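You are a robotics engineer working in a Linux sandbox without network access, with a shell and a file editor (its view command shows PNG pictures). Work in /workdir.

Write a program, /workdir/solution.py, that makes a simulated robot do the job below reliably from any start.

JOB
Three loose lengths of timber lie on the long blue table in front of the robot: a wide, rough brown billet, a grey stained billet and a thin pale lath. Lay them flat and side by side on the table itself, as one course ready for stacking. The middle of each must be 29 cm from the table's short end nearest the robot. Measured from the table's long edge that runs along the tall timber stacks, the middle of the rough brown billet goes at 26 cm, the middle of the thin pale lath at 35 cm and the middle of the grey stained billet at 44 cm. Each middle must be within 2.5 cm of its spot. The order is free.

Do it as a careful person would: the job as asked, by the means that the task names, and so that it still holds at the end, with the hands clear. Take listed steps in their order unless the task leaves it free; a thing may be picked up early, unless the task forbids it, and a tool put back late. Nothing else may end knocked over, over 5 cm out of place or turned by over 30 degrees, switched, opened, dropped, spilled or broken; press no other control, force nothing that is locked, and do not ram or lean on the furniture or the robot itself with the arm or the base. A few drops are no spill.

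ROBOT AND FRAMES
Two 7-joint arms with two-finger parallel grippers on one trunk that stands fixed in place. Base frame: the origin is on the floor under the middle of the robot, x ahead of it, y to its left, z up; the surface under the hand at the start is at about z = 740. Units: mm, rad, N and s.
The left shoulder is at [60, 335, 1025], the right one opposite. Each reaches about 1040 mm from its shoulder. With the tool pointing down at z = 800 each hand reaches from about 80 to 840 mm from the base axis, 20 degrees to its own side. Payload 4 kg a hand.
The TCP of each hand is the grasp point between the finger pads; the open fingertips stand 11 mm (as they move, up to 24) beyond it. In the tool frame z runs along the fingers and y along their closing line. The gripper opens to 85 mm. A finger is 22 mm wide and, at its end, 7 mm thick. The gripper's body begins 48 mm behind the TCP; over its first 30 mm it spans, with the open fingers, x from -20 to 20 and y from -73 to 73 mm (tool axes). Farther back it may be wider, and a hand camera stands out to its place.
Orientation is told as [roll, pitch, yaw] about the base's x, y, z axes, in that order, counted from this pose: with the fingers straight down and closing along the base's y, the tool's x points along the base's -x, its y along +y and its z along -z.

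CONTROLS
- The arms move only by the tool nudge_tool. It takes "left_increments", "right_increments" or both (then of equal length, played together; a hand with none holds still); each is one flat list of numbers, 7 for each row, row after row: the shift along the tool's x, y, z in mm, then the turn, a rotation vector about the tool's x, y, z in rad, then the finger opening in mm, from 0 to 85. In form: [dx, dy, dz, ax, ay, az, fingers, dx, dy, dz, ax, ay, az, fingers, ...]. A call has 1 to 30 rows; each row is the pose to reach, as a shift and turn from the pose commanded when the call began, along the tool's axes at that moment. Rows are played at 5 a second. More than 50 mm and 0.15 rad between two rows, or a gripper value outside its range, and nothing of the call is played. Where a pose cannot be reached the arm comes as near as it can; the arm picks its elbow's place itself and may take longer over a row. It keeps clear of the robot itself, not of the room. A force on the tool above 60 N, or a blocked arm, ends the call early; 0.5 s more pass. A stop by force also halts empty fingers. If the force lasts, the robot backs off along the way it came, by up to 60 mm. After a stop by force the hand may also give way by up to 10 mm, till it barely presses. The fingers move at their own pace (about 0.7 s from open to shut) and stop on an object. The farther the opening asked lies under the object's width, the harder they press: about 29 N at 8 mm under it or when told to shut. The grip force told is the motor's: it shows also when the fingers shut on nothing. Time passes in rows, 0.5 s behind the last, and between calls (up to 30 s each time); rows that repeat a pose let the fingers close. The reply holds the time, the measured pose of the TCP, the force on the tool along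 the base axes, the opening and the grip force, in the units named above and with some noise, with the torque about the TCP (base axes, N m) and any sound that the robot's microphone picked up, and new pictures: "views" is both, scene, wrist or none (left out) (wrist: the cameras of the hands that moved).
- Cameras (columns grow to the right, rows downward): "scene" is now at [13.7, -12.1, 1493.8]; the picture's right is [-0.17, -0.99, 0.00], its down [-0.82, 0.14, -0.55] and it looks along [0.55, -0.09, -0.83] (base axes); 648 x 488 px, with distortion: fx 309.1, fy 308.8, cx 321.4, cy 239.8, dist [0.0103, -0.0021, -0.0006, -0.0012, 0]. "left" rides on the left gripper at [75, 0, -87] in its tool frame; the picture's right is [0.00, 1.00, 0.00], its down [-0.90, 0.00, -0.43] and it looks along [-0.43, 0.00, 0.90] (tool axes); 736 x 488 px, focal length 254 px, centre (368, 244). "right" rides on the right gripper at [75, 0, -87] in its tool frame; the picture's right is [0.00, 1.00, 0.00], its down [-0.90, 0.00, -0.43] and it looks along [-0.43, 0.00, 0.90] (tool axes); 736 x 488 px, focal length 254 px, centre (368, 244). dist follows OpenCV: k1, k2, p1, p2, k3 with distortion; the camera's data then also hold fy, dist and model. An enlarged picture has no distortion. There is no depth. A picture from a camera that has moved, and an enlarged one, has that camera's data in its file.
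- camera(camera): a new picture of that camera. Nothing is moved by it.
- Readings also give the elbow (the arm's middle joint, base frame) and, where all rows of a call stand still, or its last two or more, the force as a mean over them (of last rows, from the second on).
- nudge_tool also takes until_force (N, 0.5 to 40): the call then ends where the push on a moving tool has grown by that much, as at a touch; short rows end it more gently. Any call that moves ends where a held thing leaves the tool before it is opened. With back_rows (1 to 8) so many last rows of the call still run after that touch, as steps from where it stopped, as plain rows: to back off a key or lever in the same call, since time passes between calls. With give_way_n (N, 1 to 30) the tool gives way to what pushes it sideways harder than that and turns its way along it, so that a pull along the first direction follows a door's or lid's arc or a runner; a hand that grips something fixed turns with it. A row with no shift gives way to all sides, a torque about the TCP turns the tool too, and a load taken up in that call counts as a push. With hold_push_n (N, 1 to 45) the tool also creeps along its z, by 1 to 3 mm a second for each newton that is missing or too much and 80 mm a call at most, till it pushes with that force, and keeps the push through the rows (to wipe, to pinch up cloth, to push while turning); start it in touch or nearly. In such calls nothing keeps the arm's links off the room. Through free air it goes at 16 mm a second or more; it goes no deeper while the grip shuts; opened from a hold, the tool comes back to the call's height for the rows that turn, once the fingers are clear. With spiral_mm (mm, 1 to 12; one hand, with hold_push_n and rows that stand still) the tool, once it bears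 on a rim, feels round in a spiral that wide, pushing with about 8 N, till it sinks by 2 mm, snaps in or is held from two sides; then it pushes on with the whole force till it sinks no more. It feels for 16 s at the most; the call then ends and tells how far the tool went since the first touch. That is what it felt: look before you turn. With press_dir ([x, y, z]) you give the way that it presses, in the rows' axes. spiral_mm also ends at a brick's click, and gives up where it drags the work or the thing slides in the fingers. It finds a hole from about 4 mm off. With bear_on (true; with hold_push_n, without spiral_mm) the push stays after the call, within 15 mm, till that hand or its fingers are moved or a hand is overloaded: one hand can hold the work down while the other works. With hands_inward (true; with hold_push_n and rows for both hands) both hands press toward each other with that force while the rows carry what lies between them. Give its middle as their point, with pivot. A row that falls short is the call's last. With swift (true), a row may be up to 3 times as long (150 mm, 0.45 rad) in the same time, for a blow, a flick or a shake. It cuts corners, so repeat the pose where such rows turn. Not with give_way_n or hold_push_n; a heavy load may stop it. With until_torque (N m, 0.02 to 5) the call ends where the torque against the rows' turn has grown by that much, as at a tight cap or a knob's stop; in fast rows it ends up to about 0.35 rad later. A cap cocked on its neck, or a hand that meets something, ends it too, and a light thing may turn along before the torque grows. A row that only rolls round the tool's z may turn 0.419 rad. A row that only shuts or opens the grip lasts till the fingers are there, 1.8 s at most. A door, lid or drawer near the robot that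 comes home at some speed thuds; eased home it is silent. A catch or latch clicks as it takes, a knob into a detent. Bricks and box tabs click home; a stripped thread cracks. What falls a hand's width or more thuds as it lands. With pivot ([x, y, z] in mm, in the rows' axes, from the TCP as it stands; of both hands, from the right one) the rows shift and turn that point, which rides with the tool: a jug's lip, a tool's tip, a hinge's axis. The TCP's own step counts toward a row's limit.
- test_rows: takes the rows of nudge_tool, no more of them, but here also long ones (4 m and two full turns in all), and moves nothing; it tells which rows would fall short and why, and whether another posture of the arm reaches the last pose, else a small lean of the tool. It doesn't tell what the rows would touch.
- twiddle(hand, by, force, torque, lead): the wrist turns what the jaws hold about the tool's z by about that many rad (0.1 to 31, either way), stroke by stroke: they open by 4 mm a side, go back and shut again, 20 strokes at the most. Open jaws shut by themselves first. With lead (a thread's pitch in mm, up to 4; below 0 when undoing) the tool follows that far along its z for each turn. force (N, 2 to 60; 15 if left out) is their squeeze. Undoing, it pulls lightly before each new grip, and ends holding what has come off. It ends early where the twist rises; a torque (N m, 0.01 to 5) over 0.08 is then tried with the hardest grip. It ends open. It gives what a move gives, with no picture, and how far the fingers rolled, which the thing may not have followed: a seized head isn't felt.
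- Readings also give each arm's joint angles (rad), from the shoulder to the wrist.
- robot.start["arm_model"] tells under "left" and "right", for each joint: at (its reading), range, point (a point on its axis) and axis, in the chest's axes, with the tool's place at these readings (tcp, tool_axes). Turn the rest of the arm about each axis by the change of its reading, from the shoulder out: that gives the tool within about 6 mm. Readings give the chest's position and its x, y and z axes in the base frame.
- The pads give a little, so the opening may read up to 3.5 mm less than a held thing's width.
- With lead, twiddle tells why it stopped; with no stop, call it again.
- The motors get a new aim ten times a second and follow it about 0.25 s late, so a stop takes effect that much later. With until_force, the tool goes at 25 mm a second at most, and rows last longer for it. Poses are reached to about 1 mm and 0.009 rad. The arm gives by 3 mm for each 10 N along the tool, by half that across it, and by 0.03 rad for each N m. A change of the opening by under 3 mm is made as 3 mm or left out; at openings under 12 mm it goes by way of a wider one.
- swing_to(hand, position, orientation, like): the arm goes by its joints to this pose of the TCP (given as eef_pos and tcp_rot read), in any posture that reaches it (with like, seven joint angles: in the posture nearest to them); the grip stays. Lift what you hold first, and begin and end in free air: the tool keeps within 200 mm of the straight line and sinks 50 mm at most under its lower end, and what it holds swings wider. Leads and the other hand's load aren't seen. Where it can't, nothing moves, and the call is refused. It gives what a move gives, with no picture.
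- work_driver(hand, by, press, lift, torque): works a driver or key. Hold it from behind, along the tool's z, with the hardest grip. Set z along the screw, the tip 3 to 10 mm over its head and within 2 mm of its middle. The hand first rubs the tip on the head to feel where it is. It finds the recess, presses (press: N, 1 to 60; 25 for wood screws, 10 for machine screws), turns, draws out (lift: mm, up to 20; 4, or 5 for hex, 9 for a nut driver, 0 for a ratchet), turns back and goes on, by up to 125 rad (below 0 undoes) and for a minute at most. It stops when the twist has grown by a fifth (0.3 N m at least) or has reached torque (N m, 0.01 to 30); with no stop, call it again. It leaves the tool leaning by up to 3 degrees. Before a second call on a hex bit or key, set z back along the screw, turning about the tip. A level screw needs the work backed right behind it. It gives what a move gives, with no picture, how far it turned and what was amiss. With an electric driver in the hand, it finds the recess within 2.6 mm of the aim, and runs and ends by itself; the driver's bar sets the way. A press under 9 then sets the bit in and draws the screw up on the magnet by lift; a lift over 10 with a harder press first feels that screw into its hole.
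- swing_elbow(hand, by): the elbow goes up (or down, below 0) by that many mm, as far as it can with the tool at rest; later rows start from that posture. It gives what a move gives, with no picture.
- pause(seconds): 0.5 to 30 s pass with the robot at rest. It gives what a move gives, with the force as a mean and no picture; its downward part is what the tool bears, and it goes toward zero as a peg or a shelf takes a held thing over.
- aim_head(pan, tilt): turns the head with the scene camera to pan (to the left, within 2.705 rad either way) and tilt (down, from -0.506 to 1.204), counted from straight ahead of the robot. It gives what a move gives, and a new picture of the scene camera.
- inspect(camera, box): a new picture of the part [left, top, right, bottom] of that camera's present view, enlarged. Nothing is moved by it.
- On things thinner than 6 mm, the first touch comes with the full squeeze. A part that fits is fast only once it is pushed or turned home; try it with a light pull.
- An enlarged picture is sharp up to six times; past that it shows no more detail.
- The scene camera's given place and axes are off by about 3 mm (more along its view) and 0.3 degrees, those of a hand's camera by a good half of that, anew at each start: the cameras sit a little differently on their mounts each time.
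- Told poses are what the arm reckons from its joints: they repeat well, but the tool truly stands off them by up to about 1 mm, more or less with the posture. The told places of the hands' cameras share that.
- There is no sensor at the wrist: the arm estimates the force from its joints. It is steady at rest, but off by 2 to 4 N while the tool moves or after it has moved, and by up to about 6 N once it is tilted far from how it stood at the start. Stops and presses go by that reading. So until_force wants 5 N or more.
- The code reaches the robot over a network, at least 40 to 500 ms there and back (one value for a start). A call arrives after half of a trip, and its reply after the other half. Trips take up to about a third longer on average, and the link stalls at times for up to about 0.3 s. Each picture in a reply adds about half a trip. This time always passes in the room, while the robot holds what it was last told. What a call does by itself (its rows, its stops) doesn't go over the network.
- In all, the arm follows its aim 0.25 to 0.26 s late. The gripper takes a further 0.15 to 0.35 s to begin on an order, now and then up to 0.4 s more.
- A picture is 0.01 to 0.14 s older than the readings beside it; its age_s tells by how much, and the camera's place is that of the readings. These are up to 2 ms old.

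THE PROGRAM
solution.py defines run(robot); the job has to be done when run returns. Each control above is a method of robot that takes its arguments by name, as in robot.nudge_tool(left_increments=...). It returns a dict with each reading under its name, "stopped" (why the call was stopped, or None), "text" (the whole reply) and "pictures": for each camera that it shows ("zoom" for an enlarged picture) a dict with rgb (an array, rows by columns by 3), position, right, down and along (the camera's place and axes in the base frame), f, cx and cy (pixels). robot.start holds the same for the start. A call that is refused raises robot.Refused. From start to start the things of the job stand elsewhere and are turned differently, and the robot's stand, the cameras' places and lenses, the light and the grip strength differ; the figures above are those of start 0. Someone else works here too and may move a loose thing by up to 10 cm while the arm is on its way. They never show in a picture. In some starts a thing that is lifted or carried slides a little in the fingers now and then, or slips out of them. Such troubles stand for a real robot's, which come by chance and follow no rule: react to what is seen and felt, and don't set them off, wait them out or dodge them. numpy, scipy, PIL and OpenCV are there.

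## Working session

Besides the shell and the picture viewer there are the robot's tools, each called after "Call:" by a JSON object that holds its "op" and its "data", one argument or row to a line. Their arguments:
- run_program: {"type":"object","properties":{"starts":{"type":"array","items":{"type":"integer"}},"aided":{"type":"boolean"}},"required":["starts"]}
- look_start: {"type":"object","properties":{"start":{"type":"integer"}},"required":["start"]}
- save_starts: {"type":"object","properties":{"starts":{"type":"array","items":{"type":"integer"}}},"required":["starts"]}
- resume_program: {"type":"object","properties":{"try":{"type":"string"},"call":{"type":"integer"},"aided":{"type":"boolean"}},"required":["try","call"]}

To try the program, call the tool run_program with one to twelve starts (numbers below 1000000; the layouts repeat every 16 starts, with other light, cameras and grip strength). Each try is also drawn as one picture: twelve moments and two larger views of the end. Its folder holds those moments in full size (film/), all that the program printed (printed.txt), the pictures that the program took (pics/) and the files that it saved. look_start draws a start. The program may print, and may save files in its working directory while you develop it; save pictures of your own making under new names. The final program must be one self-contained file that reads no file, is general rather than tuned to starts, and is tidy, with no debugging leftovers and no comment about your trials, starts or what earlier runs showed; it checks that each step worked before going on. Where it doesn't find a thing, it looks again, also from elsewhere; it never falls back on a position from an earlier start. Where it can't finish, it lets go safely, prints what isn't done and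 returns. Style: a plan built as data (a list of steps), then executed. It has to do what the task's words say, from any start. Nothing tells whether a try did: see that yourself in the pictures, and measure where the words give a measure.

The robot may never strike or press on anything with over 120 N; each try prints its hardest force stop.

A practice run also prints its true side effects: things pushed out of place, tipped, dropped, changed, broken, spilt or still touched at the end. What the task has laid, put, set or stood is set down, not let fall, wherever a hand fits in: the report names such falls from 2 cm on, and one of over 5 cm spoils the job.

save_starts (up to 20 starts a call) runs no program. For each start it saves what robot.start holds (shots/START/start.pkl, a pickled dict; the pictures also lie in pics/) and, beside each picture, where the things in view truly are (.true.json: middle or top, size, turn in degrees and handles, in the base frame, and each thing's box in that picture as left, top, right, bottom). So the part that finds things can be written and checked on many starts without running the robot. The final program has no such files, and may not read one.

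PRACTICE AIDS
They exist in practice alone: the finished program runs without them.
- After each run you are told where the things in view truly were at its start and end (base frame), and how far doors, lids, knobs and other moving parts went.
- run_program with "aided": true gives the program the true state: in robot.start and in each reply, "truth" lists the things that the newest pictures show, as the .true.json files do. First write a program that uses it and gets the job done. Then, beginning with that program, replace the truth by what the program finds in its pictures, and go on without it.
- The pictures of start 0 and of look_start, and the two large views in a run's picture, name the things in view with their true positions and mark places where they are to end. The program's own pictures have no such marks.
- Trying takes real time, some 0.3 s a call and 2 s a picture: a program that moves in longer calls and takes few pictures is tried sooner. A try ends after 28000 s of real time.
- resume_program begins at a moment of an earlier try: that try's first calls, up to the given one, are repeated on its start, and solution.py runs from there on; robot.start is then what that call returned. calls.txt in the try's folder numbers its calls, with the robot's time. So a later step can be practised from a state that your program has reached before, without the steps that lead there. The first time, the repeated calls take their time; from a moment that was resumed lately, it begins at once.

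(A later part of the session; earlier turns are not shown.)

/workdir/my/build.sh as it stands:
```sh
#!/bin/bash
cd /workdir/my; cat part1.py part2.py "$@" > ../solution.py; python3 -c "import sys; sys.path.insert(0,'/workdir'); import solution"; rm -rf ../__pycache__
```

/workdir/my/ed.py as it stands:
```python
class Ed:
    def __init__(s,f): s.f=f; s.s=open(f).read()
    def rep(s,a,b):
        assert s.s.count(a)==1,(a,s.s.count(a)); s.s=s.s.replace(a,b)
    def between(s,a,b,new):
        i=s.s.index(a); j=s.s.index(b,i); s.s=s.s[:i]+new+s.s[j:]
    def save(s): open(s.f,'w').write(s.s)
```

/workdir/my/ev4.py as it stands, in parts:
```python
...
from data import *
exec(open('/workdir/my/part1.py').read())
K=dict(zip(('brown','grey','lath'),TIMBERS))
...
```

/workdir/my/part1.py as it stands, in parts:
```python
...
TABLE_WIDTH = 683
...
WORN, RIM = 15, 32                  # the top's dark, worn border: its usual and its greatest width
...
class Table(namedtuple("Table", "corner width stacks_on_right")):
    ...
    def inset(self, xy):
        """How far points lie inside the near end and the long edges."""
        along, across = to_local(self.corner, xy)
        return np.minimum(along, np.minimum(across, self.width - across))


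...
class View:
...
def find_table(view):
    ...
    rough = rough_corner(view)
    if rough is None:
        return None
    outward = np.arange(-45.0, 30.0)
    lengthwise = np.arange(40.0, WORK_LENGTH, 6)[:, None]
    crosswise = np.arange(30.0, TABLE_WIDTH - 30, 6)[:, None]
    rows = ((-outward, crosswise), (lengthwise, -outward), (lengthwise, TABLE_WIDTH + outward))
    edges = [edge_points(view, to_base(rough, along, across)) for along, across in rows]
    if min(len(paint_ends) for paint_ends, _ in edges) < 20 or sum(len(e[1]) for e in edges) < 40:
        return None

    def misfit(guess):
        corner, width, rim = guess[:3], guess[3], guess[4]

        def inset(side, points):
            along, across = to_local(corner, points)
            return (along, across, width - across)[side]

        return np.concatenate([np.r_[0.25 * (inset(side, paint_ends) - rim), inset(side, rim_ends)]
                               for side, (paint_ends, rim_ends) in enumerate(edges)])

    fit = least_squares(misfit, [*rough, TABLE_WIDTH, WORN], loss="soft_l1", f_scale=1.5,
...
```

```bash
cd /workdir/my; cp part1.py part1_v3.py; cat > /tmp/e1.py <<'E'
import sys; sys.path.insert(0,'/workdir/my')
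from ed import Ed
e=Ed('/workdir/my/part1.py')
e.rep('''    if min(len(paint_ends) for paint_ends, _ in edges) < 20 or sum(len(e[1]) for e in edges) < 40:
        return None
''','''    at_end, *at_sides = (len(paint_ends) + len(rim_ends) for paint_ends, rim_ends in edges)
    if at_end < 20 or max(at_sides) < 20:
        return None
''')
e.rep('''        return np.concatenate([np.r_[0.25 * (inset(side, paint_ends) - rim), inset(side, rim_ends)]
                               for side, (paint_ends, rim_ends) in enumerate(edges)])
''','''        misses = [np.r_[0.25 * (inset(side, paint_ends) - rim), inset(side, rim_ends)]
                  for side, (paint_ends, rim_ends) in enumerate(edges)]
        return np.concatenate([*misses, [0.2 * (width - TABLE_WIDTH), 0.2 * (rim - WORN)]])
''')
e.save()
E
python3 /tmp/e1.py
(python3 ev4.py f 0 > /tmp/a0.txt 2>&1 &  python3 ev4.py f 1.5 5 > /tmp/a5.txt 2>&1 & python3 ev4.py f 1.5 6 > /tmp/a6.txt 2>&1 & python3 ev4.py s 0 > /tmp/as.txt 2>&1; wait); for f in a0 a5 a6 as; do echo == $f; cat /tmp/$f.txt; done; nproc
```

```text
== a0
table 61 [ -1.8   5.1  -0.1 682.4] [3.3 4.4 0.2 4.1] [-10.2  -6.2  -0.4 673.6] [  5.3  16.9   0.3 693.7]
brown 61 [3.6 0.3] [3.4 3.4] [ 9.  12.6] colour [ 99. 100. 100.] [ 92.   88.1 100. ] [ 99.9 100.  100. ]
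grey 61 [-0.8 -4.5] [3.9 3.6] [10.  11.5] colour [ 99.8 100.  100. ] [97.  87.4 99.7] [100. 100. 100.]
lath 61 [ 1.4 -1. ] [2.5 3.4] [7.  9.9] colour [ 94.6 100.  100. ] [ 93.1  87.6 100. ] [ 96.2 100.  100. ]
== a5
006_start1007 tab [10.1  5.5] yaw 0.24 w 683 True | brown [-6.   2.7] -0.5 | grey [-15.   -4.3] 0.0 | lath [-7.  -1.3] 0.0 1.4s
table 61 [ -1.9   5.   -0.1 683.1] [3.7 4.4 0.2 4.6] [-10.1  -7.4  -0.5 673.1] [ 10.1  16.6   0.3 695.2]
brown 61 [4.  1.1] [3.6 3.5] [13.  12.1] colour [ 98.2 100.  100. ] [59.4 87.4 99.9] [100. 100. 100.]
grey 61 [-0.9 -4.6] [4.6 3.8] [15.  12.1] colour [ 99.9 100.  100. ] [95.4 86.6 99.3] [100. 100. 100.]
lath 61 [ 1.5 -0.8] [2.7 3.7] [7.  9.9] colour [ 94.4 100.  100. ] [  4.8  87.6 100. ] [ 96.3 100.  100. ]
== a6
013_start1125 tab [-2.1  1.1] yaw -0.07 w 687 True | brown [ 3.  13.3] 0.0 | grey [ 4.  -0.7] 0.0 | lath [4.  3.3] 0.0 0.9s
table 61 [ -2.    4.8  -0.1 683.5] [3.4 4.6 0.2 5.2] [-10.  -12.2  -0.4 674.1] [  5.3  17.    0.3 699. ]
brown 61 [4.1 1. ] [3.1 3.8] [ 9.  13.3] colour [ 98.2 100.  100. ] [59.2 88.1 99.8] [100. 100. 100.]
grey 61 [-0.9 -4.5] [4.2 4. ] [11.  11.9] colour [ 99.8 100.  100. ] [91.  87.4 99.4] [100. 100. 100.]
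lath 61 [ 1.6 -0.5] [2.6 3.9] [ 7.  10.5] colour [ 94.5 100.  100. ] [  0.   87.6 100. ] [ 97.4 100.  100. ]
== as
0 tab [ -9.6 -44.2] yaw -0.19 w 683 True | brown [ 7. 49.] 0.2 | grey [ -80.  -612.5] 1.1 | lath [ 1.  47.5] 0.0 1.0s
1 tab [-1.6  5.2] yaw 0.41 w 677 True | brown [-106.    -0.6] -0.6 | grey [-175.    -8.6] -1.1 | lath [-4.  -6.2] -0.6 0.9s
2 tab [-6.7  3.7] yaw 0.00 w 681 True | brown [-85.   -0.7] -0.4 | grey [-1.  -6.7] 0.0 | lath [-0.  -1.7] -0.3 0.8s
3 no table [152.1 158.7 177.2]
4 tab [-5.7  1.6] yaw 0.11 w 683 True | brown [3.  2.5] 0.0 grey MISSING | lath [-1. -2.] 0.0 1.0s
5 no table [146.7 144.6 158.9]
6 no table [157.1 165.1 191.4]
9 tab [ -2.5 -53.8] yaw 0.48 w 683 True | brown [-85.  58.] -0.4 grey MISSING | lath [ 4. 58.] -0.3 0.6s
10 tab [1.  4.4] yaw 0.08 w 685 True | brown [-110.    -0.7] -0.2 | grey [ 9.  -3.8] -0.6 | lath [ 3.  -0.2] -0.1 0.4s
11 no table [176.9 172.9 181.6]
12 tab [ 13.1 -11.6] yaw 2.61 w 687 True | brown [-110.4    0.8] -3.0 | grey [725.2  18.4] -2.3 | lath [12.4 -7.2] -2.7 0.4s
13 no table [121.  122.8 137.8]
14 no table [142.1 149.8 169.6]
15 tab [-0.3  7. ] yaw -0.38 w 677 True | brown [ 8.  -0.3] 0.0 | grey [-97.  -10.2] 0.3 | lath [-0.  -4.7] 0.3 0.4s
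1009 no table [145.1 167.2 202.2]
2000 no table [148.2 161.2 185.1]
2001 no table [168.4 177.8 199.4]
2002 tab [0.5 8.1] yaw 0.29 w 679 True | brown [-85.   -1.3] -0.4 | grey [ 8.  -8.3] -0.3 | lath [-0.  -3.3] -0.3 0.5s
2005 no table [140.2 145.1 168.2]
2006 tab [1.5 0.9] yaw 0.00 w 688 True brown MISSING | grey [ 4.  -1.2] 0.0 | lath [3.  3.8] 0.0 1.4s
2010 tab [-5.8  9.9] yaw -0.31 w 684 True | brown [-100.   -2.] 0.0 | grey [ 7.  -9.1] -0.6 | lath [ 2. -5.] -0.3 0.5s
2011 no table [150.6 156.2 169.8]
2012 no table [128.6 134.7 151.1]
2013 tab [-8.6 -3.3] yaw -0.57 w 680 True | brown [-71.   -0.6] -0.2 | grey [-7.  -5.1] 0.0 | lath [-3.  -1.1] 0.0 0.4s
2014 tab [  1.8 -52.1] yaw 4.29 w 673 True | brown [17.9 34.4] -4.4 grey MISSING | lath [43.4 39.4] -3.9 0.4s
2015 tab [-8.8 16.4] yaw -0.29 w 680 True | brown [ 7.  -1.3] 0.1 | grey [-26.   -8.3] 0.3 | lath [ 1.  -4.8] 0.3 0.4s
2016 no table [149.2 155.8 175.1]
2017 no table [147.4 152.5 178.9]
2018 tab [-7.1 -0.8] yaw 0.15 w 682 True | brown [-85.    0.5] -0.3 | grey [-1.  -4.5] -0.2 | lath [1.  0.5] -0.3 0.4s
2019 no table [191.8 190.4 205.1]
2021 no table [154.4 168.7 192.9]
2022 tab [-2.2  3.1] yaw -0.27 w 687 True | brown [8.  4.6] -0.2 grey MISSING | lath [2.  2.7] 0.0 1.4s
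2025 no table [139.6 149.2 175.8]
2026 tab [-1.8  1.8] yaw -0.08 w 683 True | brown [-165.    -0.4] -0.4 | grey [ 7.  -8.4] -0.6 | lath [-0.  -4.4] -0.3 1.5s
2029 no table [152.1 154.8 170.7]
2031 tab [ 4.3 -2. ] yaw 0.39 w 685 True | brown [-63.9  -0.9] -1.2 | grey [ 4.  -3.1] -0.9 | lath [ 6.  -2.1] -0.6 1.2s
2033 no table [162.8 173.  201.2]
2034 tab [4.  5.9] yaw 0.19 w 680 True | brown [-85.  -1.] -0.4 | grey [-1. -7.] 0.0 | lath [-0.  -2.6] -0.2 0.4s
2036 no table [149.8 156.4 178.5]
2037 no table [174.7 176.2 190.6]
2038 no table [154.5 158.4 179. ]
2042 tab [-0.3  3.4] yaw -0.15 w 688 True | brown [-70.   -0.9] -0.1 | grey [ 7.  -4.4] -0.6 | lath [ 3.  -0.4] -0.2 0.9s
2043 tab [-4.3  5.3] yaw -0.11 w 678 True | brown [-1.   2.1] 0.0 | grey [-165.    -7.9] -0.3 | lath [-4.  -2.9] 0.0 0.7s
2044 no table [164.5 170.4 184.4]
2045 tab [ 1.1 -4.6] yaw -0.02 w 686 True | brown [-71.    5.1] -0.7 | grey [2. 3.] -0.3 | lath [4.  6.5] -0.4 0.4s
2046 no table [138.2 148.2 169.3]
2047 tab [ -0.7 -56.2] yaw -0.13 w 683 True | brown [ 7. 60.] 0.2 grey MISSING | lath [ 2.  57.5] 0.0 0.4s
2048 tab [-6.4  3.1] yaw 0.07 w 683 True | brown [ 5.  -0.5] -0.2 | grey [-165.   -3.] -0.9 | lath [ 2. -2.] -0.1 0.5s
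2049 no table [133.  140.8 157.8]
2051 tab [ 14.6 -47.9] yaw 1.71 w 683 True | brown [ 1.  47.5] -1.7 grey MISSING | lath [12.3 47.9] -1.6 0.9s
2052 tab [0.9 8.9] yaw -0.44 w 679 True | brown [ 7.  -1.8] 0.1 grey MISSING | lath [ 2.  -3.8] 0.3 0.9s
2053 no table [188.8 194.2 219.6]
2054 no table [132.8 140.2 162.6]
2058 tab [-1.4  7.6] yaw 0.17 w 686 True | brown [-40.  -1.] -0.1 | grey [ 9. -3.] 0.0 | lath [3. 1.] 0.0 0.9s
2059 no table [174.3 178.5 207.6]
2060 tab [6.1 7.2] yaw 1.58 w 682 True | brown [-156.9    1. ] -1.9 | grey [ 7.5 -8.7] -1.6 | lath [ 8.5 -7.9] -1.6 0.9s
2061 tab [-3.1  9.7] yaw -0.12 w 677 True | brown [-71.   -2.5] -0.3 | grey [-6.  -8.5] -0.2 | lath [-2.  -4.5] 0.0 1.5s
2062 no table [132.5 136.8 154.2]
2063 no table [142.3 149.7 171.1]
2064 tab [ -0.6 -38.8] yaw 0.06 w 683 True | brown [ 5.  50.5] 0.2 grey MISSING | lath [ 3.  47.5] 0.0 1.5s
2065 tab [ -0.5 -46.3] yaw 0.45 w 683 True | brown [-56.   51.5] -0.8 grey MISSING | lath [-1.  46.9] -0.6 0.9s
2066 tab [0.7 0.9] yaw 0.21 w 677 True | brown [-85.   -0.2] -0.3 | grey [  6.  -10.2] -0.3 | lath [-4.  -4.2] -0.3 0.9s
2067 tab [ 11.6 -47.7] yaw 1.55 w 683 True | brown [ 0.8 49.2] -1.6 grey MISSING lath MISSING 0.8s
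2068 tab [-1.2  3.7] yaw 0.12 w 683 True | brown [ 8.  -3.5] 0.1 grey MISSING | lath [ 4.  -2.5] 0.0 1.3s
2069 no table [162.9 174.6 196.8]
2070 no table [143.2 150.9 175.1]
2077 tab [-3.8 15.3] yaw 0.20 w 678 True | brown [-71.   -3.4] -0.3 | grey [-6.  -7.9] 0.0 | lath [-3.  -3.4] -0.1 0.4s
2078 no table [140.  149.8 177.7]
table 63 [ -0.7  -2.    0.2 682.2] [ 4.8 18.3  0.8  3.3] [ -9.6 -56.2  -0.6 672.9] [ 14.6  16.4   4.3 689. ]
brown 62 [-25.2   5.9] [46.9 17.3] [165.  60.] colour [100.   67.4 100. ] [95.9 53.1 98.7] [100. 100. 100.]
grey 52 [  3.4 -16.9] [109.9  83.5] [725.2 612.5] colour [ 99.8  81.5 100. ] [60.8 50.1 97.6] [100. 100. 100.]
lath 62 [2.7 3.6] [ 6.1 16.6] [43.4 58. ] colour [ 94.5 100.  100. ] [ 93.1  69.3 100. ] [ 96.4 100.  100. ]
2
```

```bash
cd /workdir/my; cat > /tmp/e1.py <<'E'
import sys; sys.path.insert(0,'/workdir/my')
from ed import Ed
e=Ed('/workdir/my/part1.py')
e.rep('''    at_end, *at_sides = (len(paint_ends) + len(rim_ends) for paint_ends, rim_ends in edges)
    if at_end < 20 or max(at_sides) < 20:
        return None
''','''    if min(len(paint_ends) + len(rim_ends) for paint_ends, rim_ends in edges) < 20:
        return None
''')
e.save()
E
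python3 /tmp/e1.py
(python3 ev4.py f 1.5 7 > /tmp/a0.txt 2>&1 &  python3 ev4.py f 1.5 5 > /tmp/a5.txt 2>&1 ; wait; python3 ev4.py f 1.5 6 > /tmp/a6.txt 2>&1 & python3 ev4.py s 0 > /tmp/as.txt 2>&1; wait); for f in a0 a5 a6; do echo == $f; cat /tmp/$f.txt; done; tail -4 /tmp/as.txt
```

```text
== a0
013_start1121 no table [166.4 194.1 242.8]
table 60 [ -2.1   5.   -0.1 683.2] [3.3 4.5 0.2 4.8] [-10.   -4.4  -0.5 675.1] [  5.3  17.5   0.3 699.3]
brown 60 [4.5 1.1] [3.2 3.7] [10.  12.5] colour [ 98.4 100.  100. ] [65.9 88.1 99.8] [ 99.7 100.  100. ]
grey 60 [-0.8 -4.6] [4.1 4. ] [10.  12.5] colour [ 99.9 100.  100. ] [72.8 87.4 99.1] [100. 100. 100.]
lath 60 [ 1.8 -0.6] [2.4 3.7] [ 7.  12.7] colour [ 94.5 100.  100. ] [  0.   87.6 100. ] [ 97.9 100.  100. ]
== a5
006_start1007 tab [10.1  5.5] yaw 0.24 w 683 True | brown [-6.   2.7] -0.5 | grey [-15.   -4.3] 0.0 | lath [-7.  -1.3] 0.0 0.4s
006_start1014 no table [234.2 223.1 241.8]
table 60 [ -1.8   5.   -0.1 683. ] [3.7 4.4 0.2 4.6] [-10.1  -7.4  -0.5 673.1] [ 10.1  16.6   0.3 695.2]
brown 60 [4. 1.] [3.6 3.5] [13.  12.1] colour [ 98.2 100.  100. ] [63.9 87.4 99.9] [100. 100. 100.]
grey 60 [-1.  -4.6] [4.5 3.8] [15.  12.1] colour [ 99.9 100.  100. ] [95.4 86.6 99.3] [100. 100. 100.]
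lath 60 [ 1.5 -0.8] [2.7 3.8] [7.  9.9] colour [ 94.4 100.  100. ] [  4.8  87.6 100. ] [ 96.3 100.  100. ]
== a6
013_start1125 tab [-2.1  1.1] yaw -0.07 w 687 True | brown [ 3.  13.3] 0.0 | grey [ 4.  -0.7] 0.0 | lath [4.  3.3] 0.0 0.3s
table 61 [ -2.    4.8  -0.1 683.5] [3.4 4.6 0.2 5.2] [-10.  -12.2  -0.4 674.1] [  5.3  17.    0.3 699. ]
brown 61 [4.1 1. ] [3.1 3.8] [ 9.  13.3] colour [ 98.2 100.  100. ] [59.2 88.1 99.8] [100. 100. 100.]
grey 61 [-0.9 -4.5] [4.2 4. ] [11.  11.9] colour [ 99.8 100.  100. ] [91.  87.4 99.4] [100. 100. 100.]
lath 61 [ 1.6 -0.5] [2.6 3.9] [ 7.  10.5] colour [ 94.5 100.  100. ] [  0.   87.6 100. ] [ 97.4 100.  100. ]
table 43 [ -0.6   4.5   0.1 681.8] [4.4 5.  0.5 3.3] [ -9.  -11.6  -0.6 676.5] [ 13.1  16.4   2.6 687.6]
brown 42 [-25.2  -0.6] [45.   1.7] [156.9   5.1] colour [ 99.8  69.6 100. ] [95.9 53.7 98.7] [100.   96.5 100. ]
grey 41 [13.4 -5.1] [116.6   4.8] [725.2  18.4] colour [ 99.9  88.2 100. ] [97.8 52.5 99.6] [100. 100. 100.]
lath 43 [ 1.8 -2.1] [3.2 2.9] [12.4  7.9] colour [ 94.7 100.  100. ] [ 93.1  86.8 100. ] [ 96.4 100.  100. ]
```

```bash
cd /workdir/my; (python3 ev7.py 'runs/01*' > /tmp/b7.txt 2>&1 & python3 ev8.py 'runs/014_*' a > /tmp/b8.txt 2>&1; wait); tail -5 /tmp/b7.txt; tail -8 /tmp/b8.txt; ./build.sh devtail.py; cat score.py; ls /workdir /workdir/runs | head -100
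```

```text
011_start1009 11 thin pale lath Match(in_sight=np.float64(0.2699724517906336), is_timber=np.False_, right_colour=np.False_) 120
011_start1101 8 thin pale lath Match(in_sight=np.float64(0.34710743801652894), is_timber=np.False_, right_colour=np.False_) 120
011_start1105 5 rough brown billet Match(in_sight=np.float64(0.2617283950617284), is_timber=np.False_, right_colour=np.False_) -12
brown 80 own,sight,wood min [0.77 0.89 1.  ] med [0.98 1.   1.  ]
grey 80 own,sight,wood min [0.99 0.88 0.99] med [1. 1. 1.]
lath 80 own,sight,wood min [0.92 0.92 1.  ] med [0.94 1.   1.  ]
import re,sys
t=sys.stdin.read()
for m in re.finditer(r'start (\d+):.*?at the end \(base frame, mm\): (.*?)\n',t,re.S):
    print(m.group(1),m.group(2))
/workdir:
my
pics
runs
shots
solution.py
start0

/workdir/runs:
002_start0
003_start1
003_start13
003_start2
003_start3
003_start4
003_start5
004_start10
004_start11
004_start12
004_start14
004_start15
004_start18
004_start20
004_start29
004_start6
004_start7
004_start8
004_start9
005_start0
005_start13
005_start5
006_start1001
006_start1002
006_start1003
006_start1004
006_start1006
006_start1007
006_start1008
006_start1009
006_start1010
006_start1011
006_start1012
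006_start1014
011_start1009
011_start1101
011_start1102
011_start1103
011_start1104
011_start1105
012_start1110
012_start1111
012_start1112
012_start1113
012_start1114
012_start1115
012_start1116
012_start1117
013_start1120
013_start1121
013_start1122
013_start1123
013_start1124
013_start1125
014_start1130
014_start1131
014_start1132
014_start1133
014_start1134
014_start1135
014_start1136
014_start1137
```

```bash
cd /workdir/my; cat ev7.py; cat /tmp/b7.txt; cat /tmp/b8.txt; cat ../runs/011_start1101/out.txt | head -80
```

```text
# replay line_up checks of all unaided logs
from ev4 import *
def tool(rd,h): return Rotation.from_euler('xyz',rd[h+'_tcp_rot']).as_matrix()@FINGERS_DOWN
def head(e,fl):
    v=View(e['pictures']['scene'],fl); rd=e['read']
    for h in HANDS:
        tcp=np.array(rd[h+'_eef_pos']); v.hide_arm([SHOULDER[h],np.array(rd[h+'_elbow']),tcp-310*tool(rd,h)[:,2],tcp])
    return v
if __name__=='__main__':
  k=0
  for n,L in logs(sys.argv[1]):
    fl=floor_colour([e for e in L if 'scene' in e['pictures']][0]['pictures']['scene']); P={}
    for i,e in enumerate(L):
        if 'scene' not in e['pictures']: continue
        if e['tag']=='survey': last=e
        if e['tag']=='line_up':
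            v=head(last,fl); T=find_table(v)
            if T is None: continue
            P=find_timbers(v,T,{}); v=head(e,fl)
            for t,pl in P.items():
                m=match(v,T,t,pl); d=to_local(pl,fit_along(v,T,t,pl,120))[0]
                if m.in_sight>0.2 and (abs(d)>20 or not m.is_timber):
                    print(n,i,t.name,m,round(d)); im=np.array(e['pictures']['scene']['rgb']).copy(); im[v.clear<.5]=im[v.clear<.5]//2+(0,60,0)
                    c,r,_=v.project(np.c_[to_base(pl,np.array([-1,1,1,-1])*t.length/2,np.array([-1,-1,1,1])*t.width/2),np.full(4,740+t.height)])
                    im=cv2.resize(im,None,fx=3,fy=3); cv2.polylines(im,[np.int32(np.c_[c+.5,r+.5]*3)],True,(255,0,0),1)
                    cv2.imwrite(f'al{k}.png',im[300:1150,450:1500,::-1]); k+=1
011_start1009 11 thin pale lath Match(in_sight=np.float64(0.2699724517906336), is_timber=np.False_, right_colour=np.False_) 120
011_start1101 8 thin pale lath Match(in_sight=np.float64(0.34710743801652894), is_timber=np.False_, right_colour=np.False_) 120
011_start1105 5 rough brown billet Match(in_sight=np.float64(0.2617283950617284), is_timber=np.False_, right_colour=np.False_) -12
brown 80 own,sight,wood min [0.77 0.89 1.  ] med [0.98 1.   1.  ]
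grey 80 own,sight,wood min [0.99 0.88 0.99] med [1. 1. 1.]
lath 80 own,sight,wood min [0.92 0.92 1.  ] med [0.94 1.   1.  ]
the events: {('line_up', 2): 'displace', ('set_down', 2): 'slip'}
    1 t2.1 survey left [449.8, 454.8, 1000.2] F[0.5, -0.8, -1.4] o85.1 j7 2.63
    2 t4.7 survey right [448.8, -455.3, 1000.1] F[0.9, -0.5, -0.5] o85.1 j7 2.972
SURVEY [ 255.33 -379.75   -0.  ] 679 [('brown', [224.0, 228.1, -0.2]), ('stained', [174.0, 628.5, 0.0]), ('pale', [243.0, 576.5, 0.0])]
MOVE rough brown billet [288.32 258.49] descend
    4 t9.4 approach right [480.2, -151.7, 941.0] F[-0.6, 0.6, 2.2] o85.1 j7 2.491
  found right 0.0 [ 472.56 -146.35   -0.  ] target [ 536.9  -115.99   -0.  ] open None
    5 t11.6 line_up right [472.0, -146.4, 810.8] F[1.9, -1.8, 0.4] o85.1 j7 2.354
  found right 0.0 [ 472.56 -146.85   -0.  ] target [ 536.9  -115.99   -0.  ] open 85.0
    6 t13.1 descend right [472.6, -146.9, 795.2] F[-0.5, -0.1, 0.7] o85.1 j7 2.34
    7 t15.8 descend right [472.6, -146.8, 760.6] F[-0.6, 0.5, 1.3] o85.1 j7 2.299
    8 t17.8 grip right [472.8, -146.4, 761.1] F[-1.1, -0.3, 1.1] o65.5 j7 2.299
    9 t19.5 lift right [473.4, -147.4, 795.0] F[-0.3, 0.7, -5.8] o65.5 j7 2.363
    10 t21.0 carry right [536.8, -115.7, 795.9] F[-0.9, 1.2, -3.9] o65.5 j7 2.395
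    11 t23.9 set_down right [537.6, -115.7, 761.0] F[0.2, -2.1, 4.1] o65.5 j7 2.374
    12 t26.8 release right [537.4, -115.8, 761.0] F[0.8, -1.3, 1.4] o85.1 j7 2.374
    13 t28.5 survey right [536.7, -116.2, 827.9] F[-0.3, -0.1, 0.9] o85.1 j7 2.407
    14 t30.0 survey right [512.9, -126.7, 930.3] F[0.2, 0.7, 0.1] o85.1 j7 2.452
    15 t32.7 survey right [450.3, -455.9, 999.5] F[-0.3, 1.0, 0.4] o85.1 j7 2.969
SURVEY [ 255.56 -379.78   -0.  ] 679 [('brown', [290.0, 257.5, 0.0]), ('stained', [174.0, 628.5, 0.0]), ('pale', [243.0, 576.5, 0.0])]
MOVE thin pale lath [288.32 347.97] descend
    17 t36.9 approach left [498.1, 195.8, 946.0] F[1.1, 0.3, -0.6] o85.1 j7 2.309
  found left 0.0 [492.06 204.53  -0.  ] target [537.18 -24.05  -0.  ] open 85.0
    18 t39.3 survey left [451.4, 456.1, 999.1] F[0.5, -1.6, -1.0] o85.1 j7 2.644
SURVEY [ 255.5  -379.77   -0.  ] 679 [('brown', [290.0, 257.5, 0.0]), ('stained', [174.0, 628.5, 0.0]), ('pale', [243.0, 576.5, 0.0])]
the test displaces thin pale lath [499.   196.54  -0.  ] to [474.54 133.94  -0.  ]
MOVE thin pale lath [218.6 513.9] descend
    20 t43.6 approach left [499.8, 196.5, 945.2] F[0.2, 0.2, 0.8] o85.1 j7 2.309
  found left 0.0 [492.01 203.54  -0.  ] target [467.55 140.95  -0.  ] open 85.0
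    21 t45.8 line_up left [490.9, 203.6, 817.0] F[-0.3, -2.7, 0.2] o45.3 j7 2.162
  found left 0.0 [492.01 204.54  -0.  ] target [467.55 140.95  -0.  ] open 44.5
    22 t47.4 descend left [492.1, 201.1, 801.0] F[0.9, -0.1, 1.9] o45.3 j7 2.14
    23 t50.1 descend left [492.3, 200.3, 765.9] F[1.0, -0.7, 1.5] o45.3 j7 2.087
    24 t51.6 grip left [492.4, 200.6, 766.2] F[0.1, -0.9, 0.9] o29.9 j7 2.087
    25 t53.3 lift left [492.1, 200.4, 801.2] F[-0.1, -1.0, -2.3] o29.9 j7 2.136
    26 t54.8 carry left [467.3, 141.2, 801.5] F[-0.4, -1.3, -2.4] o29.9 j7 1.998
    27 t57.8 set_down left [467.8, 140.9, 770.2] F[0.6, -0.3, -0.9] o29.9 j7 1.95 STOP stopped in row 11 (left hand): the force on the tool changed by as much as was asked; the commanded pose now l
    28 t59.1 set_down left [468.0, 140.9, 770.2] F[-1.2, 1.5, 8.7] o29.9 j7 1.95
    29 t61.4 release left [468.2, 141.0, 770.2] F[-0.2, -0.6, -0.3] o52.4 j7 1.95
    30 t62.9 release left [467.6, 140.6, 825.3] F[1.0, 0.0, -2.7] o52.4 j7 2.025
    31 t64.4 release left [447.8, 151.3, 929.9] F[0.7, -0.6, -0.4] o52.4 j7 2.149
    32 t66.8 release left [452.1, 454.9, 1000.9] F[1.0, -2.1, -0.6] o85.1 j7 2.648
    33 t69.1 release left [498.6, 195.1, 939.3] F[-0.6, 0.6, -1.0] o85.1 j7 2.293
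    34 t70.2 release left [498.5, 196.2, 946.0] F[-0.3, 1.2, -0.2] o85.1 j7 2.306
the test event is over
    35 t72.3 line_up left [491.8, 204.3, 815.7] F[0.8, -1.2, -0.6] o45.3 j7 2.169
planning anew: the thin pale lath is not where the survey saw it
    36 t73.6 survey left [492.2, 204.4, 830.4] F[0.0, -0.1, -1.7] o45.3 j7 2.189
    37 t75.1 survey left [469.4, 211.2, 930.2] F[-0.2, -1.1, -0.4] o45.3 j7 2.302
    38 t77.4 survey left [449.5, 455.3, 1000.0] F[-0.2, -0.2, -1.7] o85.1 j7 2.634
SURVEY [ 255.54 -379.77   -0.  ] 679 [('brown', [290.0, 257.5, 0.0]), ('stained', [174.0, 628.9, 0.6]), ('pale', [219.0, 513.5, 0.0])]
MOVE thin pale lath [288.3  347.95] descend
    40 t82.1 approach left [476.5, 133.2, 946.4] F[-0.6, 0.6, 0.7] o85.1 j7 2.168
  found left 0.0 [467.99 140.54  -0.  ] target [537.15 -25.07  -0.  ] open 44.5
    41 t84.3 line_up left [468.1, 139.8, 815.7] F[-1.1, -0.7, -0.1] o52.4 j7 2.009
  found left 0.0 [467.99 141.04   0.  ] target [537.15 -25.07  -0.  ] open 52.0
    42 t85.7 descend left [468.1, 140.9, 801.7] F[0.3, 0.1, 0.5] o52.4 j7 1.99
    43 t88.4 descend left [468.1, 141.7, 766.0] F[-0.1, -0.4, 1.5] o52.4 j7 1.939
    44 t90.5 grip left [468.2, 141.9, 766.2] F[0.5, 0.0, 3.0] o29.9 j7 1.939
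    45 t92.2 lift left [467.5, 140.9, 800.9] F[1.1, -1.2, -2.4] o29.9 j7 1.988
    46 t94.7 carry left [536.7, -24.8, 801.3] F[-0.2, -0.9, -2.8] o29.9 j7 2.021
the test drops thin pale lath
    47 t96.2 set_down left [537.1, -25.6, 800.8] F[1.3, -0.3, -1.2] o38.4 j7 2.03
the test event is over
    48 t98.3 set_down left [537.2, -25.8, 783.9] F[-0.5, 0.5, 0.6] o0.0 j7 2.019 STOP stopped in row 7 (left hand): the force on the tool changed by as much as was asked; the commanded pose now li
    49 t99.7 set_down left [537.3, -25.7, 783.9] F[0.5, 0.3, 1.1] o0.0 j7 2.012 STOP stopped in row 4 (left hand): the force on the tool changed by as much as was asked; the commanded pose now li
planning anew: the thin pale lath has slipped out
    51 t102.9 survey left [538.0, -25.4, 829.9] F[0.6, -0.7, -2.7] o0.0 j7 2.042
    52 t104.3 survey left [512.4, -7.3, 930.8] F[0.0, -0.7, -1.1] o0.0 j7 2.068
    53 t107.7 survey left [450.7, 454.7, 998.1] F[0.6, -0.9, -0.7] o85.1 j7 2.669
SURVEY [ 255.49 -379.75   -0.  ] 679 [('brown', [290.0, 258.0, -0.1]), ('stained', [174.0, 629.5, 0.3]), ('pale', [291.0, 348.0, -0.3])]
MOVE grey stained billet [288.3  437.43] descend
    55 t111.8 approach left [429.6, 249.8, 943.1] F[0.4, -0.1, 0.6] o85.1 j7 2.393
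  found left 0.0 [425.02 260.54   0.  ] target [539.15  68.39  -0.  ] open 52.0
    56 t114.0 line_up left [425.7, 259.8, 814.2] F[-0.3, 2.0, -1.6] o72.0 j7 2.18
  found left 0.0 [425.01 261.54   0.  ] target [539.15  68.39  -0.  ] open 72.0
    57 t115.5 descend left [424.9, 261.9, 798.3] F[-0.3, -1.1, -1.6] o72.0 j7 2.14
    58 t118.2 descend left [425.6, 261.2, 763.3] F[-0.3, -0.1, -0.1] o72.0 j7 2.066
    59 t120.3 grip left [425.5, 261.2, 763.3] F[-1.8, -0.2, -0.2] o49.9 j7 2.066
    60 t122.0 lift left [425.0, 261.4, 798.4] F[-0.7, -1.6, -6.8] o49.9 j7 2.147
```

Call:
{"op": "run_program", "data": {
  "starts": [3000,3001,3002,3003,3004,3005,3006,3007],
  "aided": false
}}

```text
start 3000: the program ran to its end; ended at 83 s after 42 calls; force stops 0; side effects: none; picture: runs/015_start3000/film.png
truly, at the start (base frame, mm): rough dark billet middle [529.0, -245.0, 751.0], turned 90.0 degrees; far table top top [420.0, -30.0, 740.0], turned 90.0 degrees; sticker lath middle [506.0, 145.0, 750.0], turned 90.0 degrees; stained billet middle [578.0, 273.0, 752.0], turned 90.0 degrees
truly, at the end (base frame, mm): rough dark billet middle [536.0, -116.0, 751.0], turned 90.0 degrees; far table top top [420.0, -30.0, 740.0], turned 90.0 degrees; sticker lath middle [540.0, -23.0, 750.0], turned 90.0 degrees; stained billet middle [542.0, 72.0, 752.0], turned 90.0 degrees
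done: the three pieces lie on their spots

start 3001: the program ran to its end; ended at 86 s after 43 calls; force stops 0; side effects: none; picture: runs/015_start3001/film.png
truly, at the start (base frame, mm): rough dark billet middle [485.0, -208.0, 751.0], turned 90.0 degrees; far table top top [420.0, -30.0, 740.0], turned 90.0 degrees; sticker lath middle [547.0, 124.0, 750.0], turned 90.0 degrees; stained billet middle [505.0, 266.0, 752.0], turned 90.0 degrees
truly, at the end (base frame, mm): rough dark billet middle [537.0, -115.0, 751.0], turned 90.0 degrees; far table top top [420.0, -30.0, 740.0], turned 90.0 degrees; sticker lath middle [538.0, -26.0, 750.0], turned 90.0 degrees; stained billet middle [541.0, 67.0, 752.0], turned 90.0 degrees
done: the three pieces lie on their spots

start 3002: the program ran to its end; ended at 86 s after 42 calls; force stops 0; side effects: none; picture: runs/015_start3002/film.png
truly, at the start (base frame, mm): rough dark billet middle [470.0, -274.0, 751.0], turned 90.0 degrees; far table top top [370.0, -30.0, 740.0], turned 90.0 degrees; sticker lath middle [505.0, 181.0, 750.0], turned 90.0 degrees; stained billet middle [498.0, 279.0, 752.0], turned 90.0 degrees
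truly, at the end (base frame, mm): rough dark billet middle [487.0, -114.0, 751.0], turned 90.0 degrees; far table top top [370.0, -30.0, 740.0], turned 90.0 degrees; sticker lath middle [489.0, -26.0, 750.0], turned 90.0 degrees; stained billet middle [488.0, 66.0, 752.0], turned 89.0 degrees
done: the three pieces lie on their spots

start 3003: the program ran to its end; ended at 89 s after 42 calls; force stops 0; side effects: none; picture: runs/015_start3003/film.png
truly, at the start (base frame, mm): rough dark billet middle [566.0, -209.0, 751.0], turned 90.0 degrees; far table top top [420.0, -30.0, 740.0], turned 90.0 degrees; sticker lath middle [525.0, 164.0, 750.0], turned 90.0 degrees; stained billet middle [482.0, 269.0, 752.0], turned 90.0 degrees
truly, at the end (base frame, mm): rough dark billet middle [535.0, -115.0, 751.0], turned 90.0 degrees; far table top top [420.0, -30.0, 740.0], turned 90.0 degrees; sticker lath middle [538.0, -23.0, 750.0], turned 90.0 degrees; stained billet middle [544.0, 69.0, 752.0], turned 90.0 degrees
done: the three pieces lie on their spots

start 3004: the program ran to its end; ended at 95 s after 42 calls; force stops 0; side effects: none; picture: runs/015_start3004/film.png
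truly, at the start (base frame, mm): rough dark billet middle [529.0, -273.0, 751.0], turned 90.0 degrees; far table top top [420.0, 20.0, 740.0], turned 90.0 degrees; sticker lath middle [578.0, 152.0, 750.0], turned 90.0 degrees; stained billet middle [474.0, 315.0, 752.0], turned 90.0 degrees
truly, at the end (base frame, mm): rough dark billet middle [537.0, -66.0, 751.0], turned 90.0 degrees; far table top top [420.0, 20.0, 740.0], turned 90.0 degrees; sticker lath middle [539.0, 25.0, 750.0], turned 89.0 degrees; stained billet middle [542.0, 117.0, 752.0], turned 90.0 degrees
done: the three pieces lie on their spots

start 3005: the program ran to its end; ended at 106 s after 43 calls; force stops 0; side effects: none; picture: runs/015_start3005/film.png
truly, at the start (base frame, mm): rough dark billet middle [471.0, -146.0, 751.0], turned 90.0 degrees; far table top top [420.0, -30.0, 740.0], turned 90.0 degrees; sticker lath middle [494.0, 204.0, 750.0], turned 90.0 degrees; stained billet middle [429.0, 260.0, 752.0], turned 90.0 degrees
truly, at the end (base frame, mm): rough dark billet middle [537.0, -115.0, 751.0], turned 90.0 degrees; far table top top [420.0, -30.0, 740.0], turned 90.0 degrees; sticker lath middle [538.0, -26.0, 750.0], turned 90.0 degrees; stained billet middle [543.0, 68.0, 752.0], turned 90.0 degrees
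done: the three pieces lie on their spots

start 3006: the program ran to its end; ended at 104 s after 43 calls; force stops 0; side effects: none; picture: runs/015_start3006/film.png
truly, at the start (base frame, mm): rough dark billet middle [605.0, -214.0, 751.0], turned 90.0 degrees; far table top top [470.0, 20.0, 740.0], turned 90.0 degrees; sticker lath middle [586.0, 235.0, 750.0], turned 90.0 degrees; stained billet middle [485.0, 312.0, 752.0], turned 90.0 degrees
truly, at the end (base frame, mm): rough dark billet middle [583.0, -64.0, 751.0], turned 90.0 degrees; far table top top [470.0, 20.0, 740.0], turned 90.0 degrees; sticker lath middle [588.0, 24.0, 750.0], turned 91.0 degrees; stained billet middle [592.0, 118.0, 752.0], turned 91.0 degrees
done: the three pieces lie on their spots

start 3007: the program ran to its end; ended at 89 s after 42 calls; force stops 0; side effects: none; picture: runs/015_start3007/film.png
truly, at the start (base frame, mm): rough dark billet middle [526.0, -323.0, 751.0], turned 90.0 degrees; far table top top [420.0, -30.0, 740.0], turned 90.0 degrees; sticker lath middle [567.0, 113.0, 750.0], turned 90.0 degrees; stained billet middle [431.0, 267.0, 752.0], turned 90.0 degrees
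truly, at the end (base frame, mm): rough dark billet middle [534.0, -115.0, 751.0], turned 90.0 degrees; far table top top [420.0, -30.0, 740.0], turned 90.0 degrees; sticker lath middle [537.0, -22.0, 750.0], turned 90.0 degrees; stained billet middle [543.0, 72.0, 752.0], turned 90.0 degrees
done: the three pieces lie on their spots
```

```bash
cd /workdir/my; cat stress.py; echo ------; cat stress2.py; echo -----; cat stress3.py; echo -----; cat stress4.py
```

```text
# ---- development stress tests
_S={}
def _before(p):
    rng=np.random.default_rng(int(np.asarray(p.start['pictures']['scene']['rgb']).sum()))
    _S.update(rng=rng,busy=False,count={},events=_events(rng))
    print('the events:',_S['events'])
def _events(rng):
    return {(str(rng.choice(['approach','line_up','descend'])),int(rng.integers(1,4))):'displace',
            (str(rng.choice(['carry','set_down'])),int(rng.integers(1,4))):'slip'}
def _random_place(w,t,rng,turn=0.5,least=14):
    for _ in range(2000):
        a=rng.uniform(0,2*np.pi); d=rng.uniform(30,100)
        q=w.places[t]+(d*np.cos(a),d*np.sin(a),rng.uniform(-turn,turn)*rng.integers(0,2))
        al,ac=to_local(w.table.corner,q)
        if w.table.inset(q)>35 and al>130 and gap_to_others(t,q,w.places)>3 and finger_room(t,q,w.places).min()>least: return q
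def _displace(w,t,rng):
    a=w.arms; back=None
    if not w.surveyed: back=(w.hand,a.position(w.hand),a.axes(w.hand),float(min(85,a.read(w.hand,'opening'))))
    h=Worker.__new__(Worker); h.__dict__.update(w.__dict__); h.wedged=set(); h.survey()
    q=_random_place(h,t,rng); print('the test displaces',t.name,h.places[t],'to',q)
    if q is not None:
        m=Move(t,np.array(to_local(h.table.corner,q)),CARRY)
        for act in CARRY[:-1]:
            getattr(h,act)(m)
            if act=='approach': h.target[2]=q[2]
    a.park()
    if back:
        a.go(back[0],np.array([*back[1][:2],940]),back[2],back[3]); a.go(back[0],back[1],back[2],back[3])
def _hook(w,name,a):
    if _S['busy']: return
    n=_S['count'][name]=_S['count'].get(name,0)+1
    ev=_S['events'].get((name,n)); _S['busy']=True
    try:
        if ev=='displace': _displace(w,a[0].timber,_S['rng'])
        if ev=='slip':
            print('the test drops',a[0].timber.name)
            if name=='carry':
                s=_S['rng'].uniform(0,0.7); w.arms.go(w.hand,*w.pose_at(w.found+s*(w.target-w.found),w.carry_z),0,step=25)
            w.arms.set_fingers(w.hand,a[0].timber.width+8)
    finally:
        _S['busy']=False; w.arms.robot.tag=name
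    if ev: print('the test event is over')
------
def _events(rng):
    return {('descend',int(rng.integers(1,4))):'displace',('set_down',int(rng.integers(1,4))):'slip'}
-----
def _events(rng): return {}
_b0=_before
def _before(p):
    _b0(p); rng=_S['rng']; _S['busy']=True
    h=Worker(p); h.survey()
    for t in [TIMBERS[i] for i in rng.permutation(3)]*2:
        for _ in range(5000):
            q=shifted(h.table.corner,rng.uniform(160,480),rng.uniform(40,640),rng.uniform(-.6,.6)*rng.integers(0,2))
            if gap_to_others(t,q,h.places)>6 and finger_room(t,q,h.places).min()>16: break
        m=Move(t,np.array(to_local(h.table.corner,q)),CARRY)
        print('the test lays',t.name,m.spot,round(np.degrees(q[2])))
        try:
            for act in CARRY[:-1]:
                getattr(h,act)(m)
                if act=='approach': h.target[2]=q[2]
        except Trouble as e: print('the test had trouble:',e); h.let_go()
        h.survey()
        if len(h.places)<3: print('the test lost a piece'); break
    _S['busy']=False
    r=p.start; p.start=dict(h.arms.reply,pictures=r['pictures']); print('the test is set up')
-----
def _events(rng): return {}
_b0=_before
def _before(p):
    _b0(p); rng=_S['rng']; _S['busy']=True
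    h=Worker(p); h.survey(); B,G,L=TIMBERS
    def do(t,spot,steps):
        m=Move(t,np.array(spot),steps); print('the test lays',t.name,m.spot,steps[2])
        try:
            for act in steps[:-1]: getattr(h,act)(m)
        except Trouble as e: print('the test had trouble:',e); h.let_go()
        h.survey()
    def loc(t): return np.array(to_local(h.table.corner,h.places[t]))
    def against(t,o,side):
        near_=loc(o)[1]+side*(t.width+o.width)/2; al=loc(t)[0]
        if abs(loc(t)[1]-near_)>35: do(t,(al,near_+side*25),CARRY)
        do(t,(al,near_+side*rng.uniform(-3,6)),SLIDE)
    mode=int(rng.integers(0,4)); print('the mode',mode)
    if mode==0: against(L,G,-1)
    if mode==1: against(L,G,-1); against(B,L,-1)
    if mode==2: do(B,h.table.spot(B),CARRY); against(L,B,1)
    if mode==3: do(B,h.table.spot(B),CARRY); do(L,h.table.spot(L),CARRY); against(G,L,1)
    _S['busy']=False
    r=p.start; p.start=dict(h.arms.reply,pictures=r['pictures']); print('the test is set up')
```

View /workdir/runs/015_start3006/film.png

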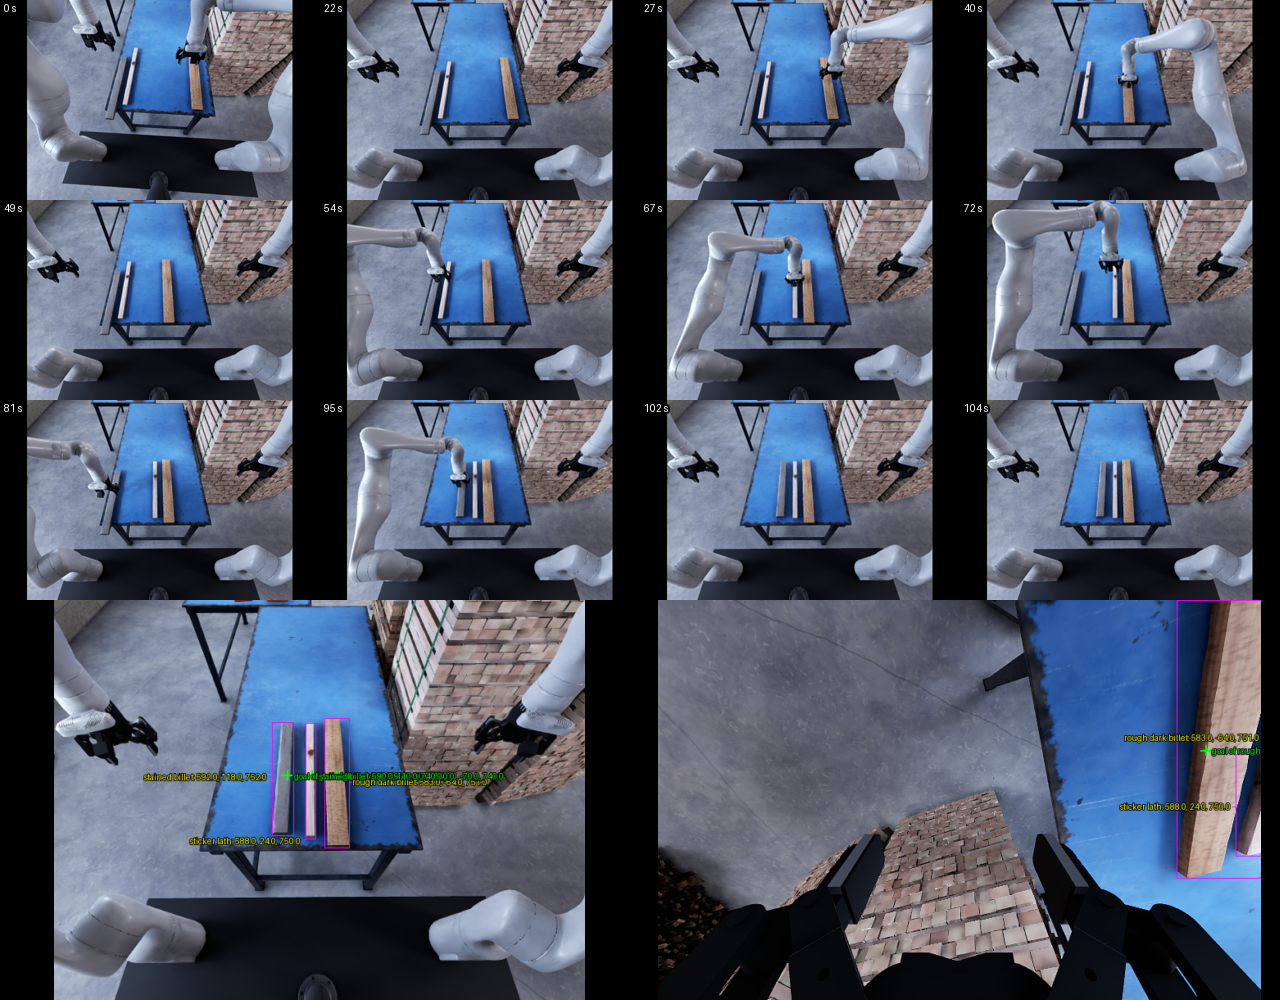

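```bash
cd /workdir/my; ./build.sh devtail.py stress.py; tail -3 ../solution.py
```

```text
    finally:
        _S['busy']=False; w.arms.robot.tag=name
    if ev: print('the test event is over')
```

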